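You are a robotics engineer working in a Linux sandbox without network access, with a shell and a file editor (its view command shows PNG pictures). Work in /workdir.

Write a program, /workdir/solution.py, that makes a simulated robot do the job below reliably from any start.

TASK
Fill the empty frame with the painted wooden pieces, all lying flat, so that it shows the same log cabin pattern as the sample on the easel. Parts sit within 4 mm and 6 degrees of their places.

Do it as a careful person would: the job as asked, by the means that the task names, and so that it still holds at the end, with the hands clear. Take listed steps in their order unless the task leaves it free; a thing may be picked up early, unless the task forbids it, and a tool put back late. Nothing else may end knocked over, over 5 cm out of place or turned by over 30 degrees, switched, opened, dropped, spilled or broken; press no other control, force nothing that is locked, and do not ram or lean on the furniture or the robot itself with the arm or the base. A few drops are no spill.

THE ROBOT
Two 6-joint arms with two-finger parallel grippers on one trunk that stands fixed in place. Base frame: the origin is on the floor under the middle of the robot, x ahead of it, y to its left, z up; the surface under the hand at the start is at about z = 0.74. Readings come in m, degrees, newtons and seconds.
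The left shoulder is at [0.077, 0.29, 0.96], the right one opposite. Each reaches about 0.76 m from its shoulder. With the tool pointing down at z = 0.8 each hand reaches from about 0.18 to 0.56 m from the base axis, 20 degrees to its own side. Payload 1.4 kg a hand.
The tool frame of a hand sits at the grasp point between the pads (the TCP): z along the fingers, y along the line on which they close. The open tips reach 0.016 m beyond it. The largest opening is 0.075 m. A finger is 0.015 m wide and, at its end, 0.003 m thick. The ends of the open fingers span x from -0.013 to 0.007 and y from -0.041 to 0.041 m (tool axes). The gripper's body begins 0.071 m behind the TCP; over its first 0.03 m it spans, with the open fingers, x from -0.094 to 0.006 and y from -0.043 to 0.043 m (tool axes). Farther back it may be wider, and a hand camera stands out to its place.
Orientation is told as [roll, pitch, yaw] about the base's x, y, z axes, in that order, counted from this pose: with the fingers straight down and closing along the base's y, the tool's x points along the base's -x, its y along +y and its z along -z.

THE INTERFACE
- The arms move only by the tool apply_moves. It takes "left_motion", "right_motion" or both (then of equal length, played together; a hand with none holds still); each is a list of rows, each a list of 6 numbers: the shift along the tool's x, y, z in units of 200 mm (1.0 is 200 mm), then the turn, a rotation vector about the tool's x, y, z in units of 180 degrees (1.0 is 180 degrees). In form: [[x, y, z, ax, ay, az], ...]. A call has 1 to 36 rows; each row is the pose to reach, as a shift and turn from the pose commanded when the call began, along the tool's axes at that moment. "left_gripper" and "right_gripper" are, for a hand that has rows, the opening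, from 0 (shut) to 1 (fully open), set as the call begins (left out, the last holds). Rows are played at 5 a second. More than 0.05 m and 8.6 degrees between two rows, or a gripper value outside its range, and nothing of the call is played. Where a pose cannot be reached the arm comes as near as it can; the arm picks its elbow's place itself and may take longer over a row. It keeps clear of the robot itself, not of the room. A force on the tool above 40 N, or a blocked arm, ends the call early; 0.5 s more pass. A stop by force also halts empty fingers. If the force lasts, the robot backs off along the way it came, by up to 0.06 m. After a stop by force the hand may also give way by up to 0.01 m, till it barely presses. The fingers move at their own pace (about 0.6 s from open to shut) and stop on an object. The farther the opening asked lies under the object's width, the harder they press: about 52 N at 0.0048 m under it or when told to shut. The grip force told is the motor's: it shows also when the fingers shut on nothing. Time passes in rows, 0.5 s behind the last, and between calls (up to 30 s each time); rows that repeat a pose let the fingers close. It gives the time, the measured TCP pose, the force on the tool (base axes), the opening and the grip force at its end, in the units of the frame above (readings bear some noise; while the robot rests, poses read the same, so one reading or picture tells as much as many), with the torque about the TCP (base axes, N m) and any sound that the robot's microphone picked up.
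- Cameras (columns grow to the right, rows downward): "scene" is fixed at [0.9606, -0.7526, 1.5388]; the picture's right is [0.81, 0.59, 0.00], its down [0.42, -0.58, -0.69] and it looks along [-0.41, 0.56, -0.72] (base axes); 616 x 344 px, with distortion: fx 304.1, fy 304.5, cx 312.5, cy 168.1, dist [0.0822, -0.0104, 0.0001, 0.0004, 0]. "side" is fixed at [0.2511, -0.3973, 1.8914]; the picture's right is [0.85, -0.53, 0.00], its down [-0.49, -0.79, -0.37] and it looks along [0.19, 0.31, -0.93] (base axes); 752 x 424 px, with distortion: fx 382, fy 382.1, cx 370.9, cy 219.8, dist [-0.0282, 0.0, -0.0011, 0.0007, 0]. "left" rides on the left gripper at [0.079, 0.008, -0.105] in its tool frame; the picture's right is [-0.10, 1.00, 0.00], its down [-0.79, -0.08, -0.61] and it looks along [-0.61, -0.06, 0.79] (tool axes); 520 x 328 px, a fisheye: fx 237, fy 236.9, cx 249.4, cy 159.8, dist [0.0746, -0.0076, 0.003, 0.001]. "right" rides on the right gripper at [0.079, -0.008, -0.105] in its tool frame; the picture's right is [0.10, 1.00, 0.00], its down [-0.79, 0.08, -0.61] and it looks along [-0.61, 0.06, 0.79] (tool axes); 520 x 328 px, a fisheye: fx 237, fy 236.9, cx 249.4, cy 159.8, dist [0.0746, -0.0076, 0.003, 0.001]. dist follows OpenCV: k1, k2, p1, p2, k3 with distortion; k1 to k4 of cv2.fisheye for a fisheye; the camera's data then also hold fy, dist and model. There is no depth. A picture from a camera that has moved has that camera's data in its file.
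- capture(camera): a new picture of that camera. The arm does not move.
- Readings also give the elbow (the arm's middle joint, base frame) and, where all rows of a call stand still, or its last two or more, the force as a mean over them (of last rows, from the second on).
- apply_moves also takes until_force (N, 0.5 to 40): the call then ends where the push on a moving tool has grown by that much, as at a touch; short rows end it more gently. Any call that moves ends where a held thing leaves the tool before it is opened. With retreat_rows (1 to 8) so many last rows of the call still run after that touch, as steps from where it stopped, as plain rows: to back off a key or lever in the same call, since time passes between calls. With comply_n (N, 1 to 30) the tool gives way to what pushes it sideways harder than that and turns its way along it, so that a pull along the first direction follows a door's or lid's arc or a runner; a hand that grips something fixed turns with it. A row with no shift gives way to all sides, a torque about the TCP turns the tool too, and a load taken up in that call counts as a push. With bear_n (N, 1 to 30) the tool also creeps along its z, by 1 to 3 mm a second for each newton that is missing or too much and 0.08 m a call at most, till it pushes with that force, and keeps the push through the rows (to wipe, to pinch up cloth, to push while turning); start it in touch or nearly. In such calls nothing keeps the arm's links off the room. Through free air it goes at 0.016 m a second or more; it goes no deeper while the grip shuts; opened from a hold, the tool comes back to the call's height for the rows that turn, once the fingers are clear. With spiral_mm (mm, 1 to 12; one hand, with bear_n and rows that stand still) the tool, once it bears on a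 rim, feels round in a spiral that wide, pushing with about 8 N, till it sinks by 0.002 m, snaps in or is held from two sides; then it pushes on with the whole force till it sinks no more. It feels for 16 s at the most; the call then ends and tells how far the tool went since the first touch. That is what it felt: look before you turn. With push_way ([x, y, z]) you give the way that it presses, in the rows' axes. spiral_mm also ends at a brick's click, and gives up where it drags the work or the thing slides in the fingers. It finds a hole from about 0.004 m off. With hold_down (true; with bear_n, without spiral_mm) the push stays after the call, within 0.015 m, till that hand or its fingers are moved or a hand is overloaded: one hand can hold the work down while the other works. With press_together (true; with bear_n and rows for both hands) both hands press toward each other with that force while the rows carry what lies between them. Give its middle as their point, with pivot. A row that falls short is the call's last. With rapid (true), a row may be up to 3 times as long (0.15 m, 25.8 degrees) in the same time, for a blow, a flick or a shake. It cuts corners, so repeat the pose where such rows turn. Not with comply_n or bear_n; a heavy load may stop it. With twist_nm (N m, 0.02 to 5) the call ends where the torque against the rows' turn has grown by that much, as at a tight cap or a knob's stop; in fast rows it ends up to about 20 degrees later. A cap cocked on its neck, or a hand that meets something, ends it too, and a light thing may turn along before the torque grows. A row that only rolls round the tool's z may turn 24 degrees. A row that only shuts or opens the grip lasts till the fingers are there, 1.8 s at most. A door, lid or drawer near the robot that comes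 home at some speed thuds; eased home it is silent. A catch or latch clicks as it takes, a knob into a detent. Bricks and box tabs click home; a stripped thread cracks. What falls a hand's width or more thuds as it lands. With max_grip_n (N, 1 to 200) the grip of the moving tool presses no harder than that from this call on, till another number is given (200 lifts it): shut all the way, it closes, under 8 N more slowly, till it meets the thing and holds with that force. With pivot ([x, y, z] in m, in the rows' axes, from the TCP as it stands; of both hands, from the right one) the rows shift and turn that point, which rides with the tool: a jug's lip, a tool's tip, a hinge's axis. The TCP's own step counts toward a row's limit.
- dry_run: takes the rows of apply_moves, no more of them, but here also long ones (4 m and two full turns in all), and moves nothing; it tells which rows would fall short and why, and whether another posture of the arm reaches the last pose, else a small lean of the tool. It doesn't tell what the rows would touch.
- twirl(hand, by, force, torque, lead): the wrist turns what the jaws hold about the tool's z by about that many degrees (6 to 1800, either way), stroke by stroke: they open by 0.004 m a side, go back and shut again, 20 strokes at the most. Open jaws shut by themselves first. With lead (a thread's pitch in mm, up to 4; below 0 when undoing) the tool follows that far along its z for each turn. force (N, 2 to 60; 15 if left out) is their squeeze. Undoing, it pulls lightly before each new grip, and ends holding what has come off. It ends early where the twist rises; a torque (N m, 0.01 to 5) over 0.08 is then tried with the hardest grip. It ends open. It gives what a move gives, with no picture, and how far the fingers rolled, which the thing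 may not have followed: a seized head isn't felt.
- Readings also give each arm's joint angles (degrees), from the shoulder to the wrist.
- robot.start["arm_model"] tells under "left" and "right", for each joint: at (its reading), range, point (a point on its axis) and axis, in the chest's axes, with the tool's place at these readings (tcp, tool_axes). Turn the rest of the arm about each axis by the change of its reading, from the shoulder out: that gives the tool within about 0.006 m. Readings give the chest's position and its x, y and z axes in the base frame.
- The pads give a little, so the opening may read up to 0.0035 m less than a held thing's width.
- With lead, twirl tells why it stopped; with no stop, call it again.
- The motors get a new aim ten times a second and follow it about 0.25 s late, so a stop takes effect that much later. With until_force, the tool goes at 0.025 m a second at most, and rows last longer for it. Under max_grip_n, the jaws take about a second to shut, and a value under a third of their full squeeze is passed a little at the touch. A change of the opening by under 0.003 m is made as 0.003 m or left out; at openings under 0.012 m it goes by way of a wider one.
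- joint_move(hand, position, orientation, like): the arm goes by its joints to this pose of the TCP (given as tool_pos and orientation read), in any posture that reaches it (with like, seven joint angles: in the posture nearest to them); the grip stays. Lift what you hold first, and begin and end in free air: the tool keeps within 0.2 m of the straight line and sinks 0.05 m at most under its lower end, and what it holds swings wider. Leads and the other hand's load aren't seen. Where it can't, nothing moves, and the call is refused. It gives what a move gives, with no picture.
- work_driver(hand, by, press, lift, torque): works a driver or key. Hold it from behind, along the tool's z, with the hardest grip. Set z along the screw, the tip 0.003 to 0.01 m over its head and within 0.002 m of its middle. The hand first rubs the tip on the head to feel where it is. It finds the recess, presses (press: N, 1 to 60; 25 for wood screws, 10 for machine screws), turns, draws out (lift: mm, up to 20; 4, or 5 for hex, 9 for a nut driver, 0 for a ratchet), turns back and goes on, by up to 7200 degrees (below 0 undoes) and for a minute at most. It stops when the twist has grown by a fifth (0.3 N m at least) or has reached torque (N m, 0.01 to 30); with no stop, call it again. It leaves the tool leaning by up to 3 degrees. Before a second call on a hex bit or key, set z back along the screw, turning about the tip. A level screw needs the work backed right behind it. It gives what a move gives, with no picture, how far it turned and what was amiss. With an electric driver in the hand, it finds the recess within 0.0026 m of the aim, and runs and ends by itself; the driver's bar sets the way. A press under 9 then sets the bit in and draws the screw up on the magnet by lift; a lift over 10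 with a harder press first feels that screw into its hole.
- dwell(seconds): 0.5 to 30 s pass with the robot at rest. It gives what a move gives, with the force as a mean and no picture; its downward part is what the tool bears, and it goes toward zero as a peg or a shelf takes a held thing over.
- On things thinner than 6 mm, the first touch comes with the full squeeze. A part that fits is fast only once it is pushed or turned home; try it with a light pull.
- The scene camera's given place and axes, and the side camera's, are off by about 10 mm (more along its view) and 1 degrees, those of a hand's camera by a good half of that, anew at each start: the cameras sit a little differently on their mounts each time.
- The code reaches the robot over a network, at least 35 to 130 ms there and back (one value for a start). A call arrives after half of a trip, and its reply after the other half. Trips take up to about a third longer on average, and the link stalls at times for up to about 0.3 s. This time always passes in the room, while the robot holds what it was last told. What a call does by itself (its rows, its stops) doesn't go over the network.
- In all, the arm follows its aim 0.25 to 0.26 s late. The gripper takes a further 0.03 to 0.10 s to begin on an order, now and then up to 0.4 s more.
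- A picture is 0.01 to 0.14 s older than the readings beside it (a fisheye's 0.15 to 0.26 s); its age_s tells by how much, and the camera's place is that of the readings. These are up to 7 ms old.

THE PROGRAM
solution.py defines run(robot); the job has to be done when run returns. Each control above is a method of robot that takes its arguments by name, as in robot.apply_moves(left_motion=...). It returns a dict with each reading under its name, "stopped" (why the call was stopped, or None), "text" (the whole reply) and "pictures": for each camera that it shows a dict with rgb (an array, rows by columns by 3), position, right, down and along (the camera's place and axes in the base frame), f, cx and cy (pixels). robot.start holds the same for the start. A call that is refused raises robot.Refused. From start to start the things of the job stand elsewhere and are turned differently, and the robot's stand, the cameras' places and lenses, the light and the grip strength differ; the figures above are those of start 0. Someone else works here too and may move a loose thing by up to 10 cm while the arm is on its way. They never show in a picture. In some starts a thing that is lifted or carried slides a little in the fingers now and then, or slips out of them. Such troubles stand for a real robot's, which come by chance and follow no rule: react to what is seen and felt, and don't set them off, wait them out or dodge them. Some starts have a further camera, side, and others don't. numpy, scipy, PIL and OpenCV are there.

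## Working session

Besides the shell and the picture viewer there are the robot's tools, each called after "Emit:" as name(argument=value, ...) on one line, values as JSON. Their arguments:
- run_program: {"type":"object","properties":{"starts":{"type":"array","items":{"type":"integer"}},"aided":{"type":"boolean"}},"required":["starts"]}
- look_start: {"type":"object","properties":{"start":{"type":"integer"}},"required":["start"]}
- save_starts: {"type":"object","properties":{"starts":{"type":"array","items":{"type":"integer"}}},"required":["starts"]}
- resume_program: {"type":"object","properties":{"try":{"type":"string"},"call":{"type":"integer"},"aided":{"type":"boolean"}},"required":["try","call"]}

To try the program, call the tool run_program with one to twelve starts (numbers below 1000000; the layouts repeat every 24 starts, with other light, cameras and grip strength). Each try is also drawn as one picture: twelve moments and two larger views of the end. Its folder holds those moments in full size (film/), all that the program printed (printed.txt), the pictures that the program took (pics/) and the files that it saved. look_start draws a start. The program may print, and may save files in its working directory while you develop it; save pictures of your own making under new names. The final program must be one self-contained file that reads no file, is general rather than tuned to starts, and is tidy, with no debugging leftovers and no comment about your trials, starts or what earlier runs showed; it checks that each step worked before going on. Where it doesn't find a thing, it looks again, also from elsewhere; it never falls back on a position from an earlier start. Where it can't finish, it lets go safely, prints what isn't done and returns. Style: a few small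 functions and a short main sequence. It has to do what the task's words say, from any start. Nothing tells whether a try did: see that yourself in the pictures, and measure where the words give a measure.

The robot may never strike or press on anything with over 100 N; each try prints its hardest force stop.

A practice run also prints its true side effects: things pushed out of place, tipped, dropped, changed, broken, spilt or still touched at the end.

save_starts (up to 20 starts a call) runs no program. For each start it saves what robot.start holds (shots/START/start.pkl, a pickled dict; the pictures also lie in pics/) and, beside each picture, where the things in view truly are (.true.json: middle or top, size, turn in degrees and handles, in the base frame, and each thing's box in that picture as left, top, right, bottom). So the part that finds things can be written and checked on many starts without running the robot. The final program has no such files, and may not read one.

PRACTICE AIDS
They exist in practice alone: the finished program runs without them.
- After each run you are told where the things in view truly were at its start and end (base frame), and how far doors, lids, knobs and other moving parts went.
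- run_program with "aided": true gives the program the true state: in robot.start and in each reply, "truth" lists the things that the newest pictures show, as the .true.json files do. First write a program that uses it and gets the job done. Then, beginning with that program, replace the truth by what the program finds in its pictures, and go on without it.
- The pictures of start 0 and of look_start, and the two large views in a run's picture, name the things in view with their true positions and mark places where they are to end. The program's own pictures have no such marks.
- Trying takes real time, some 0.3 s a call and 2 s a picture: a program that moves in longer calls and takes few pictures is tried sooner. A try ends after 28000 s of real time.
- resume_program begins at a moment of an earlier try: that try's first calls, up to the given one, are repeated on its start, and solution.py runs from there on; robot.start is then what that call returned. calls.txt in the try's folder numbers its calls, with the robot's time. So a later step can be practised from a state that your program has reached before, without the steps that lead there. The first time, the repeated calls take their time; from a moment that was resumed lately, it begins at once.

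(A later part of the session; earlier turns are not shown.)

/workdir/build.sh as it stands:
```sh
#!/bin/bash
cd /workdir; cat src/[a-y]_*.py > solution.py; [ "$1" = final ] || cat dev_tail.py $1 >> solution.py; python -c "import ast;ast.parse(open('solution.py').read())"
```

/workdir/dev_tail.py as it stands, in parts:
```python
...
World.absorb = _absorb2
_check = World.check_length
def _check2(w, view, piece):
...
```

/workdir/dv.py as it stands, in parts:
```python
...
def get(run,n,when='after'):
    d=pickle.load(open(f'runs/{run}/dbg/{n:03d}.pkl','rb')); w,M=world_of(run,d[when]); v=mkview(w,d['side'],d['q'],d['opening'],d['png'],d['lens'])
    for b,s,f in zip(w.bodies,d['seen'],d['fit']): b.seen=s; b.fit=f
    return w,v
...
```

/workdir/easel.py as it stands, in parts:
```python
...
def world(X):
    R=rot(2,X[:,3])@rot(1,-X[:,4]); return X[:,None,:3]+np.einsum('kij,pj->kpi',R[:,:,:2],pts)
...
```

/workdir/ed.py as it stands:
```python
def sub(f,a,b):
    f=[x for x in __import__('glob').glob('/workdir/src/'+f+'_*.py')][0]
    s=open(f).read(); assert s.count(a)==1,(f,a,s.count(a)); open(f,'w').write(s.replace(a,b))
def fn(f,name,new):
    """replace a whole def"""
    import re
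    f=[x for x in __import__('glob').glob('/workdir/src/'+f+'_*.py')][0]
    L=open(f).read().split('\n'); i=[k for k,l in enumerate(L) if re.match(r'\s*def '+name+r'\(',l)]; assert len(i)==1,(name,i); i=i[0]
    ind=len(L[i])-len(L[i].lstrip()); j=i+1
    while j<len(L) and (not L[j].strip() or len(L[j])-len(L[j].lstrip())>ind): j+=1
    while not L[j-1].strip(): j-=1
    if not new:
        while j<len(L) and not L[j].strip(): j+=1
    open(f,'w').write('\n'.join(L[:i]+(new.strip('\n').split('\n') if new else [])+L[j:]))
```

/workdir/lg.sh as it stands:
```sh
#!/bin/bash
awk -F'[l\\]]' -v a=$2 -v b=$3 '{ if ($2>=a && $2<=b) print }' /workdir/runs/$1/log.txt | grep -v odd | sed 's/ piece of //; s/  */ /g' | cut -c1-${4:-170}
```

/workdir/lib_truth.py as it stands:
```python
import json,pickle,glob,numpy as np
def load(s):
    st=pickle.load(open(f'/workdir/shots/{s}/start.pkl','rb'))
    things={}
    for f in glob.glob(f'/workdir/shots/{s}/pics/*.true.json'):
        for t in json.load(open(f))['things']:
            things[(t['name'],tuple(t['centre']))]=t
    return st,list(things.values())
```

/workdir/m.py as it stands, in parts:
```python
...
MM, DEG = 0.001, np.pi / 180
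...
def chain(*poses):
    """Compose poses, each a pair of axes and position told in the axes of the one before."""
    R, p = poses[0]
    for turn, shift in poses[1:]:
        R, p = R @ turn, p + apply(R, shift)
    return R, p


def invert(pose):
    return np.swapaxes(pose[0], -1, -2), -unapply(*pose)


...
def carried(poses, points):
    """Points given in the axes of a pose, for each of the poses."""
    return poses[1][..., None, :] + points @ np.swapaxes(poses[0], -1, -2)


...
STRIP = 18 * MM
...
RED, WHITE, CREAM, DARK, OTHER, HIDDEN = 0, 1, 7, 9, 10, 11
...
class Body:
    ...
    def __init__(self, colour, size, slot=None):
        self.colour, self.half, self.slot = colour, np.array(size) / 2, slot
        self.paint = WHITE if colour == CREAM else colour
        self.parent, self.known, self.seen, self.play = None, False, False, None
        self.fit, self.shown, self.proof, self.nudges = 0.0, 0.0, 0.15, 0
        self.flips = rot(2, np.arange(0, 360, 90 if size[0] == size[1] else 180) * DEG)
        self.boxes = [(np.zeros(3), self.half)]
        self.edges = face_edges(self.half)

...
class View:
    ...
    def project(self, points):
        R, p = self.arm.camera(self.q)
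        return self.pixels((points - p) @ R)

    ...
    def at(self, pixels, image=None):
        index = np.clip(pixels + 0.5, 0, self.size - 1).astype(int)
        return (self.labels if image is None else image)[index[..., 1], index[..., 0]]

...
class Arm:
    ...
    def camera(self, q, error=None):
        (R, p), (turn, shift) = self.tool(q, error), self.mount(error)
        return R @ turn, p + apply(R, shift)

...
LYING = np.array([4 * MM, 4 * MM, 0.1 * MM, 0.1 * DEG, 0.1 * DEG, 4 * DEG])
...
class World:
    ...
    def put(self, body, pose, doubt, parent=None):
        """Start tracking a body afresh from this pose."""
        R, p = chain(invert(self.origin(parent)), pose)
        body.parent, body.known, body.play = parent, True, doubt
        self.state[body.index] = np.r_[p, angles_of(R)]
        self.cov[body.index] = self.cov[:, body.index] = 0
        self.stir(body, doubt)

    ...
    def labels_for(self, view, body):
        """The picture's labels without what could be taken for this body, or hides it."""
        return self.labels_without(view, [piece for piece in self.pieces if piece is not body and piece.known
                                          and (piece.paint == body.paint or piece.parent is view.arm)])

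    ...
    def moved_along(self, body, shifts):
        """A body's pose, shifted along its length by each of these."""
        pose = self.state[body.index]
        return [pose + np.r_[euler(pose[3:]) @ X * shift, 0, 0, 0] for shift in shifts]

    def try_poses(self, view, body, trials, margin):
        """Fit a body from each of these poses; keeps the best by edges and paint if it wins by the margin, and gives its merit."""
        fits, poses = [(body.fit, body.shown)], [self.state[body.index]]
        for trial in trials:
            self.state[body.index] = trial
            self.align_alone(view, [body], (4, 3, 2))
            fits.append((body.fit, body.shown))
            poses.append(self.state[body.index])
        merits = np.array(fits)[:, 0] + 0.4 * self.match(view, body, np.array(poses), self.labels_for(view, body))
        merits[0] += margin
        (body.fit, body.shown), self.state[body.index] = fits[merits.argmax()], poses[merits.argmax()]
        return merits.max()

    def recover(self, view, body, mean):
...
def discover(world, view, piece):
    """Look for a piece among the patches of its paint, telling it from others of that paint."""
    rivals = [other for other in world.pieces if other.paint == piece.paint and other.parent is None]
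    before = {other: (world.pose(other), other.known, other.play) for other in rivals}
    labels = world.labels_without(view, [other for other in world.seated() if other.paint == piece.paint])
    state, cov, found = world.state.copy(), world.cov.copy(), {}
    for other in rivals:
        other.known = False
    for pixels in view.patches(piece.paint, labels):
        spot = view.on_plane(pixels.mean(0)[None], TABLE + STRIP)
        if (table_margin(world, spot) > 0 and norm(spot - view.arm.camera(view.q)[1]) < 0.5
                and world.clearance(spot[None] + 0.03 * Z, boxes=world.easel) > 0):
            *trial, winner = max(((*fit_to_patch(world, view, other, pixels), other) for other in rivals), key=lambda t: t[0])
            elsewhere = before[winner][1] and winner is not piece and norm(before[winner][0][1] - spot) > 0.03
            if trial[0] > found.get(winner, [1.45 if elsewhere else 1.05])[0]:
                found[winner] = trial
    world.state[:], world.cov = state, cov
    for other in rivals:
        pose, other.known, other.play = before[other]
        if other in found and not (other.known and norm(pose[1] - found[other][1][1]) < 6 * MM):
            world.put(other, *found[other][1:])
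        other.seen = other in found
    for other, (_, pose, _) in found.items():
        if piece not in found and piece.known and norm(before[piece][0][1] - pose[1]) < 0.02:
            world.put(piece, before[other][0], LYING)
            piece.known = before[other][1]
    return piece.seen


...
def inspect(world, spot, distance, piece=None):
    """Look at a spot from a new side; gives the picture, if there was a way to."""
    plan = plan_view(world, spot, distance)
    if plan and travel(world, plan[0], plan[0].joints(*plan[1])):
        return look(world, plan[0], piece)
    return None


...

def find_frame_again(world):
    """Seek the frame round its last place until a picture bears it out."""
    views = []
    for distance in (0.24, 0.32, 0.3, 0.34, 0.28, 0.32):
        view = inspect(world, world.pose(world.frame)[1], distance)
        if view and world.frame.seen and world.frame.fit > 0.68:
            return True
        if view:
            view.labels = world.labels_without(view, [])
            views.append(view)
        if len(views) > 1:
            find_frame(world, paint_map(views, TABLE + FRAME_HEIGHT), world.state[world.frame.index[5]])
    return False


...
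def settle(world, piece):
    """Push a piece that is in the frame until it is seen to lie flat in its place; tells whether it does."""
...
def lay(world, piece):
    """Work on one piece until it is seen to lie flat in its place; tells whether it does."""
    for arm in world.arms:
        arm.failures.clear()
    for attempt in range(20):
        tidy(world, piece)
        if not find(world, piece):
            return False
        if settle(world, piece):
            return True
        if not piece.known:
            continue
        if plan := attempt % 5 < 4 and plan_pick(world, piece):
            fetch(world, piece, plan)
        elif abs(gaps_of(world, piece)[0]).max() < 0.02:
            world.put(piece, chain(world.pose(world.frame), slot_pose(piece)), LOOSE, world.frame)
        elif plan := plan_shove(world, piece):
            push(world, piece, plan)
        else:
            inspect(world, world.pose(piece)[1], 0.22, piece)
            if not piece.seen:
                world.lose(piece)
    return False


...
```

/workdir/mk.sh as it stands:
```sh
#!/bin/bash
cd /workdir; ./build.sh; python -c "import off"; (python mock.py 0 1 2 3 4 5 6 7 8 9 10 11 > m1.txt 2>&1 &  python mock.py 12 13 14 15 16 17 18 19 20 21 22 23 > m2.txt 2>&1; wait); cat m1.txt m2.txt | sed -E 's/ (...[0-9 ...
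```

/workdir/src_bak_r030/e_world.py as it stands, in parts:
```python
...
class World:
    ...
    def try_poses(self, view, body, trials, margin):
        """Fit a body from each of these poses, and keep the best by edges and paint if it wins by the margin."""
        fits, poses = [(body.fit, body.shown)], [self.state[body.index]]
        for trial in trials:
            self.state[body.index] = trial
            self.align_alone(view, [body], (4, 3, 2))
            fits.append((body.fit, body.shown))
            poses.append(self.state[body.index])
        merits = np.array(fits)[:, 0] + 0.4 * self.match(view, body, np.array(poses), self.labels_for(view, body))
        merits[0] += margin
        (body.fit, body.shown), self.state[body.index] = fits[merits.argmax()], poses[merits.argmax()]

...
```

View /workdir/v/b.png

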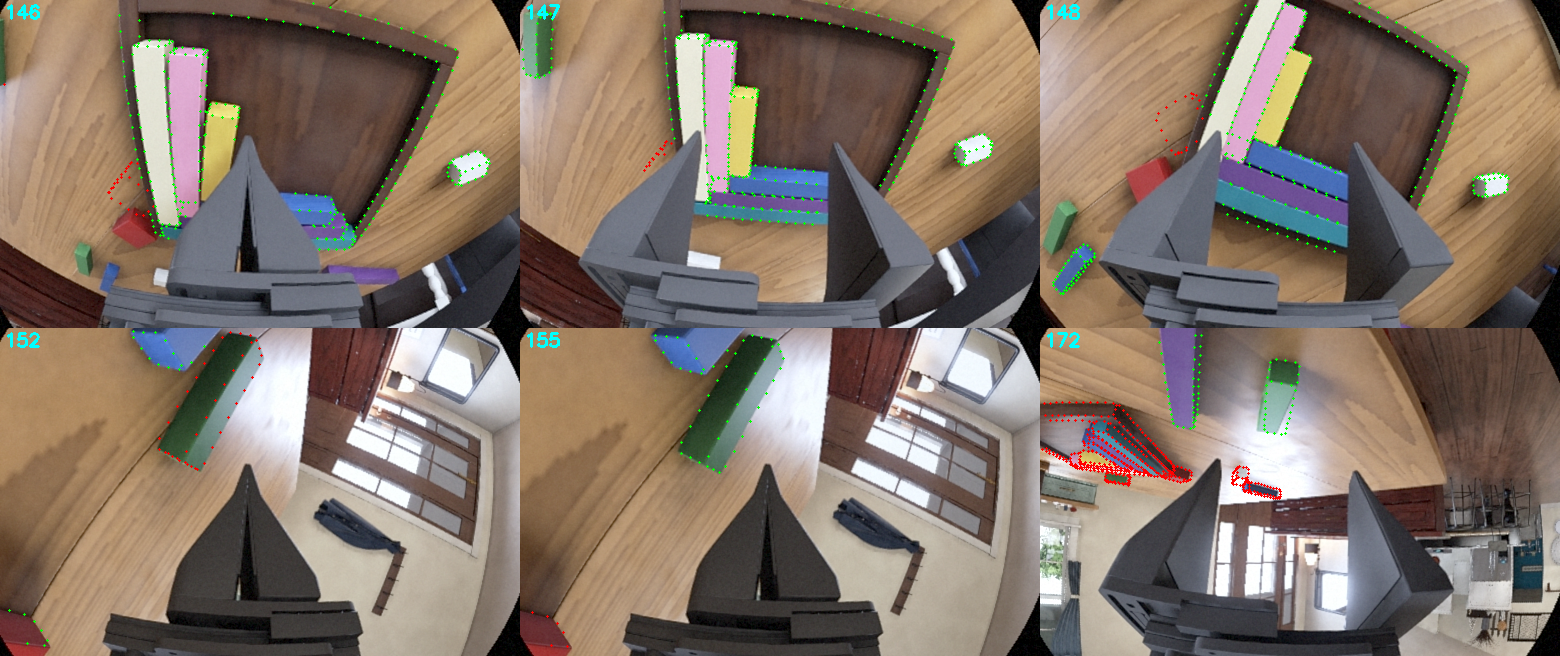

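```bash
cd /workdir && export OMP_NUM_THREADS=1 OPENBLAS_NUM_THREADS=1 && python - <<'E'
from ed import *
sub('e','''        """Fit a body from each of these poses; keeps the best by edges and paint if it wins by the margin, and gives its merit."""''','''        """Fit a body from each of these poses, and keep the best by edges and paint if it wins by the margin."""''')
sub('e','''        return merits.max()
''','')
fn('e','check_length','''    def twin_of(self, piece):
        """The other piece of this one's colour, as long as both lie loose."""
        loose = [other for other in self.pieces if other.colour == piece.colour and other.parent is None]
        return loose[loose[0] is piece] if len(loose) == 2 else None

    def length_merit(self, view, piece):
        """How well a piece's edges fit, less the paint that is missing at its ends or runs on past them."""
        pose, end = self.pose(piece), piece.half[0]
        eye, along = chain(invert(pose), view.arm.camera(view.q))[1], np.arange(-end - STRIP, end + STRIP, MM)
        labels = view.at(view.project(carried(pose, along[:, None] * X + STRIP / 2 * Z)), self.labels_for(view, piece))
        behind = along + (along - eye[0]) * STRIP / (eye[2] - STRIP / 2)
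        missing = (abs(end - abs(along) - 10 * MM) < 8 * MM) & (labels != piece.paint) & (labels != HIDDEN)
        surplus = (np.minimum(abs(along), abs(behind)) > end + 2 * MM) & (labels == piece.paint)
        return piece.fit - 0.025 * (missing.sum() + surplus.sum())

    def check_length(self, view, piece):
        """Weigh a loose piece against its twin; they swap places if that one keeps fitting better."""
        twin = self.twin_of(piece)
        if twin is None:
            return
        own, before = self.length_merit(view, piece), (self.state[twin.index], twin.known, twin.play)
        piece.known, twin.known, twin.play, twin.fit = False, True, piece.play, -1.0
        self.try_poses(view, twin, self.moved_along(piece, [-STRIP / 2, STRIP / 2]), 0)
        rival, instead = self.length_merit(view, twin), (self.pose(twin), twin.play)
        piece.known, self.state[twin.index], twin.known, twin.play = True, *before
        piece.proof = min(piece.proof + own - rival, 1.0)
        if piece.proof < -0.35:
            self.put(piece, self.pose(twin), LYING)
            piece.known, piece.seen, piece.proof, twin.proof = twin.known, False, 0.2, 0.2
            self.put(twin, *instead)
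''')
sub('b','self.fit, self.shown, self.proof, self.nudges = 0.0, 0.0, 0.15, 0','self.fit, self.shown, self.proof, self.nudges = 0.0, 0.0, 0.0, 0')
sub('f','''            world.put(other, *found[other][1:])
''','''            world.put(other, *found[other][1:])
            other.proof = 0.0
''')
sub('f','''            piece.known = before[other][1]
''','''            piece.known, piece.proof = before[other][1], 0.0
''')
sub('h','''def find_frame_again(world):''','''def identify(world, piece):
    """Look at a piece from new sides until it is clear that it is not its twin, which is one strip's width longer or shorter."""
    for distance in (0.22, 0.28, 0.2, 0.26, 0.23):
        if piece.known and piece.proof < 0.45 and world.twin_of(piece):
            inspect(world, world.pose(piece)[1], distance, piece)


def find_frame_again(world):''')
sub('h','''        if settle(world, piece):
            return True
        if not piece.known:
            continue
''','''        if settle(world, piece):
            return True
        identify(world, piece)
        if not piece.known:
            continue
''')
E
grep -n "proof\|check_length\|def look\|def inspect" mock.py off.py dev_tail.py; sed -n 1,200p mock.py
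```

```text
dev_tail.py:26:_check = World.check_length
dev_tail.py:30:World.check_length = _check2
"""kinematic mock: ideal arm, perfect knowledge"""
from off import *
import types
L=pickle.load(open('layouts.pkl','rb')); EA=pickle.load(open('easels.pkl','rb'))
class Mock:
    class Refused(Exception): pass
    def __init__(s):
        s.start=load(0)[0]; s.pose={}; s.w={'left':.075,'right':.075}; s.t=0; s.worst=0; s.calls=0
    def rep(s):
        r={'stopped':None}
        for h,(R,p) in s.pose.items(): r[h+'_orientation']=angles_of(R@DOWN)/DEG; r[h+'_tool_pos']=p; r[h+'_gripper_width']=s.w[h]
        return r
    def joint_move(s,hand,position,orientation): s.pose[hand]=euler(np.array(orientation)*DEG)@DOWN,np.array(position); s.t+=1.3; return s.rep()
    def apply_moves(s,**k):
        h='left' if 'left_motion' in k else 'right'; rows=np.array(k[h+'_motion']); assert len(rows)<=36
        a=np.r_[np.zeros((1,6)),rows]; Rr=Rotation.from_rotvec(a[:,3:]*np.pi)
        assert norm(np.diff(a[:,:3],axis=0)).max()*.2<.05 and (Rr[:-1].inv()*Rr[1:]).magnitude().max()<8.6*DEG
        s.pose[h]=chain(s.pose[h],(Rr[-1].as_matrix(),rows[-1,:3]*.2)); s.t+=.2*len(rows)+.6; s.calls+=1
        if h+'_gripper' in k: s.w[h]=k[h+'_gripper']*.075 or s.shut
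        return s.rep()
def setup(s):
    rb=Mock(); w=World(rb); e=EA[s]; w.sample=np.array(e); w.easel=easel_boxes(w.sample)
    w.table=np.full((len(np.arange(-0.1,1.0,CELL)),len(np.arange(-1.0,.9,CELL))),.3)
    for t in L[s]:
        if t['name']=='empty':
            yaw=e[3]+wrap(t['yaw']-e[3],np.pi/2); w.put(w.frame,(rot(2,yaw),np.r_[t['xy'],TABLE+.007]),LYING)
        else:
            b=min((p for p in w.pieces if COLOURS[p.colour]==t['name'] and not p.known),key=lambda p:abs(2*p.half[0]-t['L']))
            w.put(b,(rot(2,t['yaw']),np.r_[t['xy'],TABLE+.009]),LYING)
    for a in w.arms: a.friction*=0; a.sag*=0; a.jump(a.station(*PARKED))
    return rb,w
m.discover=lambda *a:True
def fake_look(w,arm,piece=None):
    w.robot.t+=2.3
    for b in w.bodies: b.seen=True; b.fit=1
    return True
m.look=fake_look
ev=[]
def tr(name):
    f=getattr(m,name)
    def g(w,*a,**k):
        p=[x for x in a if isinstance(x,Body)][0]; w.robot.shut=2*p.half[1]-.002
        if name=='pick' and (abs(a[2][0][1,2])>.05 or abs(a[2][0][0,2])>.55): ev.append('~%.0f/%.0f'%(np.arcsin(a[2][0][0,2])/DEG,np.arcsin(a[2][0][1,2])/DEG))
        if name=='push' and not p.parent: ev.append('(%.0f)'%(np.arccos(-a[1][1][0][2,2])/DEG))
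        r=f(w,*a,**k); ev.append({'pick':'','rest':'R','seat':'S','push':'n' if p.parent else 'd'}[name]+('!' if r is False else '')+(str(round(a[3]/MM)) if name=='seat' and a[3] else '')); return r
    setattr(m,name,g)
for n in ('pick','rest','seat','push'):
    if hasattr(m,n): tr(n)
_play=Arm.play
def play(a,aims,opening=None):
    if len(aims)<=4 and abs(aims[-1]-a.aim).max()>.2:
        st=np.array([a.aim,*aims]); path=np.concatenate([np.linspace(x,y,14) for x,y in zip(st,st[1:])])
        g=room(W[0],a.tool(path),opening or .018,held=held_by(W[0],a)).min()
        if g<.004: ev.append('<%.0f>'%(g/MM))
    return _play(a,aims,opening)
Arm.play=play; W=[0]
if __name__=='__main__':
  for s in map(int,sys.argv[1:]) if sys.argv[1:] else range(24):
    rb,w=setup(s); W[0]=w; out=[]; t=time.process_time()
    for n in ORDER:
        p=w.pieces[n]; ev.clear(); ok=m.lay(w,p); e=''.join(ev)
        if e!='S': out.append(f"{COLOURS[p.colour][:3]}{2*p.half[0]/MM:.0f}:{e}"+('' if ok else ' FAIL'))
        if not ok: w.put(p,chain(w.pose(w.frame),slot_pose(p)),LYING,w.frame)
    print(s,'t%.0f cpu%.0f'%(rb.t,time.process_time()-t),' '.join(out))
```

```bash
cd /workdir && export OMP_NUM_THREADS=1 OPENBLAS_NUM_THREADS=1 && sed -i 's/b.seen=True; b.fit=1$/b.seen=True; b.fit=1; b.proof=b.proof+.5*(b is piece)/' mock.py && ./lg.sh 032_start73 8 20 190; echo; ./lg.sh 032_start96 8 16 190; echo; ./lg.sh 032_start76 2 14 190
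```

```text
[c75 l8] look r 0.26s frame 1 0.64 [ 561.7 -152.6] 9.7 held 1 0.88 [ 35.6 0. -22.5] [ 0.1 -10.3 180. ]
[c75 l8] -> pick True
[c75 l8] seat right teal180 mm short 0
[c77 l9] look r 0.66s frame 1 0.89 [ 561.7 -152.7] 9.7 held 1 0.72 [ 35.1 0. -22.7] [ 0.1 -9.7 179.9]
[c78 l9] glide [ 4.5 -1.7 -31.2] miss [ 2.7 2. -0.6] [ 0.4 -0.6 -0.3] dq [0.01, 0.16, -0.24, -0.62, -0.11, 0.35] 
[c79 l10] look r 0.30s frame 1 0.80 [ 561.8 -152.7] 9.7 held 1 0.79 [ 35.1 0. -22.9] [ 0.1 -9.7 179.9]
[c80 l10] glide [ -2.6 -1.4 -14.5] miss [-2.4 -0.3 -7.5] [-0.2 0.4 0.2] dq [0.1, 0.03, 1.69, -1.28, -0.04, -0.14] 
[c81 l10] glide [2.4 0.3 7.5] miss [1.9 0.9 4.2] [ 0.2 -0.3 0.1] dq [-0.01, 0.18, -1.34, 0.77, -0.04, -0.08] 
[c82 l10] glide [-1.9 -0.9 -4.2] miss [-1.6 -0. -2.9] [-0.2 0.4 -0.1] dq [0.07, 0.33, 0.04, 0.07, 0.0, 0.13] 
[c83 l10] glide [7.7 8.7 2.9] miss [-1.3 -1.1 5.9] [ 0.5 -0.9 -0.1] dq [-0.06, -0.08, -1.44, 0.5, -0.01, 0.04] 
[c84 l10] glide [ -0.3 0.9 -15.2] miss [2.6 0.8 5.7] [ 0.2 -0.2 -0.2] dq [-0.08, 0.28, -1.87, 1.35, -0.06, 0.12] 
[c86 l10] glide [ 0. 0. 18.] miss [ 0.7 -0.8 -0.3] [-0.1 0.1 -0.1] dq [-0.1, 0.34, -0.58, 0.37, 0.07, 0.01] 
[c87 l10] glide [ 0. 0. 30.] miss [ 1.5 -0.4 1.5] [ 0.1 -0.2 -0.1] dq [-0.13, 0.17, -0.68, 0.29, -0.06, -0.04] 
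[c88 l11] look r 0.47s frame 1 0.93 [ 561.8 -153. ] 9.4
[c88 l11] -> seat None gaps [ -9.1 2.2 1.2 -8.7 -0.5 -11.3] roll -28.4 fit 0.88
[c88 l11] pick right teal180 mm tilt -10 roll 0 along 38
[c90 l12] look r 0.21s frame 1 0.70 [ 561.5 -153.2] 9.4
[c91 l12] glide [ 1.8 -1.5 -28.6] miss [-1. -0.1 1. ] [-0.1 0.1 0.2] dq [0.04, -0.17, 0.07, 0.27, 0.01, -0.2] 
[c92 l13] look r 0.53s frame 1 0.62 [ 561.3 -153.3] 9.5
[c93 l13] glide [ 0.2 0.3 -20.2] miss [-0.3 -0.1 0.8] [-0.3 -0. -0.1] dq [0.09, -0.22, 0.16, 0.05, 0.33, 0.15] 
[c94 l13] shut [0.075, 0.0166]
[c95 l13] glide [ 0. 0. 50.] miss [ 0.9 -0.1 -2.9] [-0.1 -0. -0. ] dq [-0.01, 0.42, -0.14, -0.25, 0.09, -0.02] 
[c96 l14] look r 0.35s frame 1 0.86 [ 561.3 -153.3] 9.5 held 1 0.93 [ 34.9 0.1 -24.2] [ -0. -10. 180.]
[c96 l14] -> pick True
[c96 l14] seat right teal180 mm short 0
[c99 l15] look r 0.30s frame 1 0.80 [ 561.4 -153.1] 9.6 held 1 0.88 [ 34.9 0.1 -24.9] [ 0. -10.3 179.9]
[c100 l15] glide [ 2.7 5. -35.6] miss [-2. -0.7 -1.1] [ 0.1 0.3 -0.1] dq [-0.06, -0.78, 1.83, -0.87, -0.22, 0.08] 
[c101 l16] look r 0.27s frame 1 0.82 [ 561.5 -153. ] 9.6 held 1 0.89 [ 34.9 0.2 -25.4] [ 0. -10.4 179.9]
[c102 l16] glide [ 1.5 1. -13.7] miss [-2. -1.1 -1.4] [-0.2 0.6 -0.1] dq [-0.04, 0.2, -0.02, 0.41, -0.07, 0.08] 
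[c103 l16] glide [8.1 9.7 1.4] miss [-1. -1.9 -3.3] [-0.1 -0.2 -0.3] dq [-0.09, 0.35, -0.08, -0.46, 0.19, 0.19] 
[c104 l16] glide [-0.8 1.6 -6. ] miss [5.3 1.5 3.9] [ 0.4 -0.9 -0.1] dq [-0.09, 0.25, -1.37, 0.17, 0.08, 0.03] 
[c106 l16] glide [ 0. 0. 18.] miss [-0.4 -0.7 -2.7] [-0.3 0.3 -0. ] dq [-0.01, 0.41, -0.19, 0.12, 0.12, 0.01] 
[c107 l16] glide [ 0. 0. 30.] miss [-0.2 -0.4 -1.6] [0.1 0. 0. ] dq [-0.06, -0.23, 0.81, -0.6, -0.12, -0.06] 
[c108 l17] look r 0.54s frame 1 0.87 [ 563.7 -152.6] 8.8
[c108 l17] -> seat None gaps [-4.8 -1.9 -7.4 -4.8 -3.2 -8.9] roll -3.1 fit 0.86
[c108 l17] examine teal180 mm
[c108 l17] inspect teal180 mm
[c110 l18] look r 0.28s frame 1 0.79 [ 563.9 -152.8] 8.8
[c110 l18] -> inspect True gaps [-4. -1.8 -9.4 -4. -3.4 -9.3] roll -3.2 fit 0.91
[c110 l18] inspect teal180 mm
[c112 l19] look r 0.35s frame 1 0.78 [ 563.9 -152.8] 8.8
[c112 l19] -> inspect True gaps [-5.1 0.6 -1.6 -5. -3.7 -8.3] roll 1.2 fit 0.92
[c112 l19] inspect teal180 mm
[c114 l20] look r 0.39s frame 1 0.80 [ 563.9 -152.8] 8.9
[c114 l20] -> inspect True gaps [-5.4 -1.2 -6.1 -5.4 -3.4 -6.7] roll -0.5 fit 0.91
[c114 l20] -> examine None gaps [-5.4 -1.2 -6.1 -5.4 -3.4 -6.7] roll -0.5 fit 0.91
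[c114 l20] push teal180 mm right in lean 34 [-12.9 0. 0. ]

[c72 l8] look r 0.34s frame 1 0.50 [ 469. -160.5] -3.0 held 1 0.80 [ 18.4 0.3 -16.9] [-0.1 -1.4 -0.1]
[c72 l8] -> pick True
[c72 l8] seat right teal180 mm short 0
[c74 l9] look r 0.47s frame 1 0.91 [ 468.8 -160.3] -3.0 held 1 0.66 [ 17.9 0.2 -16.9] [-0.1 -1.4 -0. ]
[c75 l9] glide [ 0.1 -1.4 -33. ] miss [-1.1 -1.3 -2.4] [-0.3 0.3 0.1] dq [-0.02, 0.2, 0.24, -0.04, 0.15, -0.12] 
[c76 l10] look r 0.32s frame 1 0.86 [ 468.7 -160.2] -2.9 held 1 0.82 [ 18. 0.2 -16.8] [-0.1 -1.3 0.1]
[c77 l10] glide [ 1.2 1.2 -13. ] miss [-1.6 -0.5 0.6] [-0.2 0.5 0.2] dq [0.03, 0.3, -0.61, 0.85, -0.04, -0.13] 
[c78 l10] glide [ 9.5 7.6 -0.6] miss [-0.5 0.3 -1.3] [-0.1 0.1 0.2] dq [0.08, 0.93, -1.57, 0.79, 0.05, -0.07] 
[c79 l10] glide [-1.1 -0.2 -6.1] miss [6.3 3. 4.8] [ 0.6 -1.4 -0.2] dq [-0.01, -0.22, -0.92, -0.36, 0.1, 0.19] 
[c81 l10] glide [ 0. 0. 18.] miss [ 1.2 -0.9 -0.5] [ 0. -0.1 -0.1] dq [-0.14, 0.11, -0.11, -0.09, 0.04, -0.04] 
[c82 l10] glide [ 0. 0. 30.] miss [ 0.9 -0.4 1.5] [ 0.1 -0.3 -0.1] dq [-0.08, -0.33, 0.25, -0.23, 0.03, 0.01] 
[c83 l11] look r 0.36s frame 1 0.85 [ 472.3 -158.7] -3.5
[c83 l11] -> seat None gaps [ -1.5 -1.9 -7.9 -1.4 -2.4 -11. ] roll -0.3 fit 0.86
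[c83 l11] examine teal180 mm
[c83 l11] inspect teal180 mm
[c85 l12] look r 0.24s frame 1 0.84 [ 472.5 -158.7] -3.5
[c85 l12] -> inspect True gaps [-4.5 -2. -7.9 -4.5 -2.5 -8. ] roll -0.4 fit 0.89
[c85 l12] inspect teal180 mm
[c87 l13] look r 0.49s frame 1 0.71 [ 472.5 -158.8] -3.5
[c87 l13] -> inspect True gaps [-4.2 -1.8 -6.2 -4.2 -2.9 -8.6] roll -0.9 fit 0.89
[c87 l13] inspect teal180 mm
[c89 l14] look r 0.28s frame 1 0.87 [ 472.6 -158.8] -3.5
[c89 l14] -> inspect True gaps [-4.9 -2.1 -8. -4.9 -2.7 -7.4] roll -1.7 fit 0.96
[c89 l14] -> examine None gaps [-4.9 -2.1 -8. -4.9 -2.7 -7.4] roll -1.7 fit 0.96
[c89 l14] push teal180 mm right in lean 25 [-12.4 0. -0. ]
[c91 l15] look r 0.20s frame 0 0.77 [ 472.6 -158.7] -3.5
[c92 l15] shut [0.075, 0.0]
[c92 l15] glide [ -2.1 6.6 -43.4] miss [1.3 1.7 0.8] [ 0. -0.2 0.1] dq [0.11, 0.3, -0.7, 0.21, 0.08, -0.04] 
[c93 l16] look r 0.21s frame 0 0.66 [ 472.6 -158.7] -3.5
[c94 l16] shut [0.075, 0.0]
[c94 l16] glide [ -2. -0.5 -20.4] miss [ 0.5 -0.9 1. ] [-0.1 0. 0. ] dq [-0.1, -0.03, -0.19, 0.25, 0.01, -0.15] 
[c95 l16] glide [-12.9 1.6 -1. ] miss [ 2.6 -1.5 0.8] [ 0. -0.6 -0. ] dq [-0.2, -0.11, 0.24, -0.66, 0.18, -0.25] 
[c96 l16] glide [ 8. -0.5 20. ] miss [-0.8 -0.2 -1.4] [-0.2 -0. 0.1] dq [0.06, -0.06, 0.46, -0.34, 0.11, -0.1] 
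[c97 l16] glide [ 0. 0. 30.] miss [-0.1 -0.2 -2.1] [-0.1 0.2 -0.1] dq [0.0, 0.37, -0.28, 0.13, 0.04, 0.06] 

[c56 l2] look r 0.69s frame 1 0.80 [ 491.4 -149.6] 1.5
[c57 l2] glide [ 0.9 0.5 -18.6] miss [-0.3 -0.7 0.9] [-0.1 0.1 0. ] dq [-0.04, -0.1, -0.01, 0.25, -0.0, -0.09] 
[c58 l2] shut [0.075, 0.0168]
[c59 l2] glide [ 0. 0. 50.] miss [-0.5 -1.2 -3. ] [-0.2 0.2 -0.1] dq [-0.09, 0.2, 0.37, -0.29, -0.02, 0.01] 
[c60 l3] look r 0.50s frame 1 0.79 [ 491.4 -149.6] 1.5 held 1 0.87 [ 27.9 0.1 -17.2] [ 0. 0.9 180. ]
[c60 l3] -> pick True
[c60 l3] seat right teal180 mm short 0
[c63 l4] look r 0.35s frame 1 0.87 [ 491.4 -149.6] 1.5 held 1 0.70 [ 27.6 -0. -17.2] [ -0.1 1. 180.1]
[c64 l4] glide [ 5.7 2.9 -28.6] miss [ 3. 1.9 -0.7] [ 0.5 -0.5 0.1] dq [-0.03, 0.5, -0.99, -0.21, -0.24, -0.12] 
[c65 l5] look r 0.31s frame 1 0.84 [ 491.4 -149.7] 1.5 held 1 0.70 [ 27.5 -0. -17.2] [ -0.1 1. 180.1]
[c66 l5] glide [ -2.6 -2. -15. ] miss [-2.1 -0.1 -6.8] [-0.3 0.5 -0.1] dq [0.1, 0.58, 0.54, -0.53, 0.03, 0.22] 
[c67 l5] glide [2.1 0.1 6.8] miss [3.1 1.6 6.8] [ 0.5 -0.7 0. ] dq [-0.04, -0.08, -1.56, 0.83, -0.12, -0.06] 
[c68 l5] glide [-3.1 -1.6 -6.8] miss [-1.8 -0.5 -5.2] [-0.3 0.5 0.1] dq [0.07, 0.64, 0.06, -0.08, 0.05, -0.02] 
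[c69 l5] glide [ 0. 0. 40.] miss [-5. -2.5 -4.5] [-0.3 0.6 0. ] dq [0.01, 0.8, -0.57, 0.44, -0.0, -0.02] 
[c69 l5] -> seat None
[c69 l5] seat right teal180 mm short 0
[c71 l6] look r 0.38s frame 1 0.87 [ 491.4 -149.7] 1.5 held 1 0.58 [ 27.2 -0. -17.2] [ -0.1 1.4 180.1]
[c72 l6] glide [ 7.7 3.2 -20.1] miss [-1.5 -0.6 -2.2] [ 0. 0.2 -0. ] dq [-0.02, 1.04, -1.6, 0.75, -0.1, 0.01] 
[c73 l7] look r 0.46s frame 1 0.76 [ 491.4 -149.7] 1.5 held 1 0.64 [ 27.3 -0. -17.3] [ -0.2 1.9 180.1]
[c74 l7] glide [ 1.7 0.3 -13.4] miss [-1.1 -0.7 -2. ] [ 0. -0.1 0. ] dq [-0.0, 0.53, -0.71, 0.08, 0.05, -0.02] 
[c75 l7] glide [8.4 8.4 2. ] miss [-11.6 -5.2 -1.9] [-0. 0.2 0.2] dq [0.07, 0.2, -0.26, 0.22, -0.06, -0.16] 
[c76 l7] glide [ 9.9 5.1 -6.3] miss [-7.8 -3.5 2.9] [-0.7 2. 0. ] dq [-0.05, 0.07, -0.35, 2.4, -0.33, -0.08] 
[c78 l7] glide [ 0. 0. 18.] miss [ 1.9 0.6 -0.1] [ 0.2 -0.3 -0. ] dq [-0.05, 0.23, -0.51, -0.08, -0.04, -0.04] 
[c79 l7] glide [ 0. 0. 30.] miss [-0.8 -1. -0.6] [-0.1 0.2 -0.1] dq [-0.07, -0.11, 0.39, -0.05, -0.01, 0.02] 
[c80 l8] look r 0.22s frame 1 0.89 [ 491.4 -150.5] 1.5
[c80 l8] -> seat None gaps [ 3.8 1.7 -7.3 3.9 2. 0.4] roll -1.3 fit 0.84
[c80 l8] examine teal180 mm
[c80 l8] inspect teal180 mm
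[c82 l9] look r 0.31s frame 1 0.74 [ 491.4 -150.5] 1.5
[c82 l9] -> inspect True gaps [ 4.2 2. -9.3 4.4 1.8 0.5] roll -2.0 fit 0.93
[c82 l9] inspect teal180 mm
[c84 l10] look r 0.44s frame 1 0.72 [ 491.4 -150.5] 1.5
[c84 l10] -> inspect True gaps [ 5.9 3.3 -4.7 6. 1.5 -0.4] roll -1.0 fit 0.95
[c84 l10] inspect teal180 mm
[c86 l11] look r 0.22s frame 1 0.67 [ 491.4 -150.5] 1.5
[c86 l11] -> inspect True gaps [ 4.9 2.3 -7.8 5.1 1.8 -0. ] roll -0.7 fit 0.91
[c86 l11] -> examine None gaps [ 4.9 2.3 -7.8 5.1 1.8 -0. ] roll -0.7 fit 0.91
[c86 l11] push teal180 mm right in lean 14 [16.4 -0. -0. ]
[c88 l12] look r 0.47s frame 1 0.74 [ 491.4 -150.5] 1.5
[c89 l12] shut [0.075, 0.0]
[c89 l12] glide [ -0.5 8. -34.9] miss [ 0.1 0.6 -0.2] [ 0.1 0.2 -0. ] dq [-0.04, 0.18, -0.33, 0.27, -0.22, 0.03] 
[c90 l13] look r 0.24s frame 1 0.73 [ 491.4 -150.4] 1.5
[c91 l13] shut [0.075, 0.0]
[c91 l13] glide [ -0.5 0.9 -19.5] miss [-0.9 -0.1 0.6] [ 0.1 0.2 -0. ] dq [-0.01, -0.21, 0.14, 0.1, -0.19, 0.04] 
[c92 l13] glide [16.7 0.5 -0.6] miss [-4.2 -1.7 -0.8] [-0.3 0.8 0.1] dq [0.1, -0.1, 0.3, 0.67, -0.28, -0.0] 
[c93 l13] glide [-8. -0.2 20. ] miss [ 0.3 0.3 -0.5] [ 0.1 -0. 0.3] dq [-0.01, 0.02, 0.09, -0.2, -0.1, -0.3] 
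[c94 l13] glide [ 0. 0. 30.] miss [ 0.3 -0.1 -0.6] [0. 0.1 0. ] dq [-0.07, 0.14, -0.11, 0.04, -0.08, -0.06] 
[c95 l14] look r 0.28s frame 1 0.80 [ 491.3 -150.5] 1.4
[c95 l14] -> push None gaps [-1. 0.2 4.7 -0.9 1.2 0.4] roll 3.2 fit 0.96
[c95 l14] examine teal180 mm
[c95 l14] inspect teal180 mm
```

```bash
cd /workdir && export OMP_NUM_THREADS=1 OPENBLAS_NUM_THREADS=1 && timeout 570 ./mk.sh | cut -c1-140; python - <<'E'
from dv import *
import off
for run,k,ns in (('032_start87',9,(28,29)),('031_start69',13,(9,12,13,16,20,23))):
  for n in ns:
    w,v=get(run,n); p=w.pieces[k]; w.focus=p; p.proof=0.; w.check_length(v,p); print(run,n,p,round(p.proof,2),p.seen)
E
```

```text
0 t1027 cpu12 cre144:~-40/0RS pin108:~40/17RS tea162:~-50/0RS
1 t1206 cpu24 tea180:~0/-22RS cre144:RS110nnn pin108:S90nnn yel72:S70nn whi36:S50nn tea162:~0/-12S
2 t1127 cpu18 cre144:S50nn pur144:~-20/11RS pin108:S30n red36:~0/50R<4>S gre54:~0/12RS
3 t888 cpu12 red36:~-0/-40RS tea162:~-20/-11S
4 t961 cpu13 red36:~0/30S
5 t977 cpu13 pin108:~-50/8RS gre72:~-50/0RS red36:~0/30S whi54:~10/-12RS cre162:~-40/0RSn
6 t1342 cpu23 cre144:(52)d~40/9RS70nn pur144:~-50/0RS pin108:~-40/0RS40n yel72:RS20n yel90:(44)d~-20/-11RS
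7 t1185 cpu18 cre144:S50nn pin108:RS30n whi36:~50/0RS blu90:(60)d~-30/19S
8 t1207 cpu26 cre144:S100nnn pin108:S90nnn blu108:~50/0RS yel72:S40n whi36:RS20n pur126:~40/17RS
9 t1278 cpu26 tea180:~-40/-17RS cre144:S100nnn pin108:~0/-12RS60nn blu108:(52)d~40/9RS yel72:~10/-12S70nn whi36:~10/12RS30n
10 t885 cpu12 pin108:~30/19<2>S
11 t1238 cpu24 cre144:S90nnn pin108:RS60nn yel72:S50nn whi36:RS30n red36:~-0/-40RS whi54:(44)dS cre162:~-40/0RSn
12 t1088 cpu18 cre144:S50nn pin108:S40n blu108:~40/0RS gre72:~10/-12RS red36:~-0/-20S yel90:~0/-12RS
13 t1028 cpu16 cre144:S50nn pur126:(44)d~-40/0RS
14 t1246 cpu21 cre144:RS70nn pur144:~-10/-12RS pin108:S60nn yel72:RS40n whi36:S20n yel90:~-20/-11RS
15 t947 cpu13 cre144:~50/-8RS gre72:(60)d~-50/0RS red36:~-0/-30S whi54:~-40/0RS gre54:(44)dS blu90:~-50/14RS
16 t1247 cpu22 cre144:S80nn pin108:~40/9RS60nn yel72:S40n gre72:~-10/-12RS whi36:~-50/0RS20n pur126:~-40/0RS
17 t1051 cpu15 cre144:S40n pin126:~20/11RS tea162:~0/-12S
18 t1043 cpu15 blu108:~-10/-12RS whi36:(52)d~-50/-8RS red36:~0/40RS whi54:~0/-22S
19 t996 cpu15 cre144:~-50/-8RS30n gre72:~-50/0RS
20 t1374 cpu30 cre144:S130nnnn pin108:S110nnn yel72:RS90nnn whi36:~-50/0RS80nn
21 t881 cpu11 blu108:~0/12S red36:~-0/-20S tea162:~-20/-11S
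22 t1047 cpu13 blu90:~-20/-21S pin126:~-0/-22RS
23 t1143 cpu14 tea180:<-10>RS red36:~-0/-50RS whi54:~50/0RS tea162:~-40/0RS
032_start87 28 pink piece of 108 mm 0.2 False
032_start87 29 pink piece of 108 mm 0.2 False
031_start69 9 cream piece of 144 mm 0.06 True
031_start69 12 cream piece of 144 mm 0.17 True
031_start69 13 cream piece of 144 mm 0.1 True
031_start69 16 cream piece of 144 mm 0.0 True
031_start69 20 cream piece of 144 mm 0.07 True
031_start69 23 cream piece of 144 mm -0.04 True
```

```bash
cd /workdir && ./build.sh && rm -rf src_bak_r033 && cp -r src src_bak_r033
```

```text
(no output)
```

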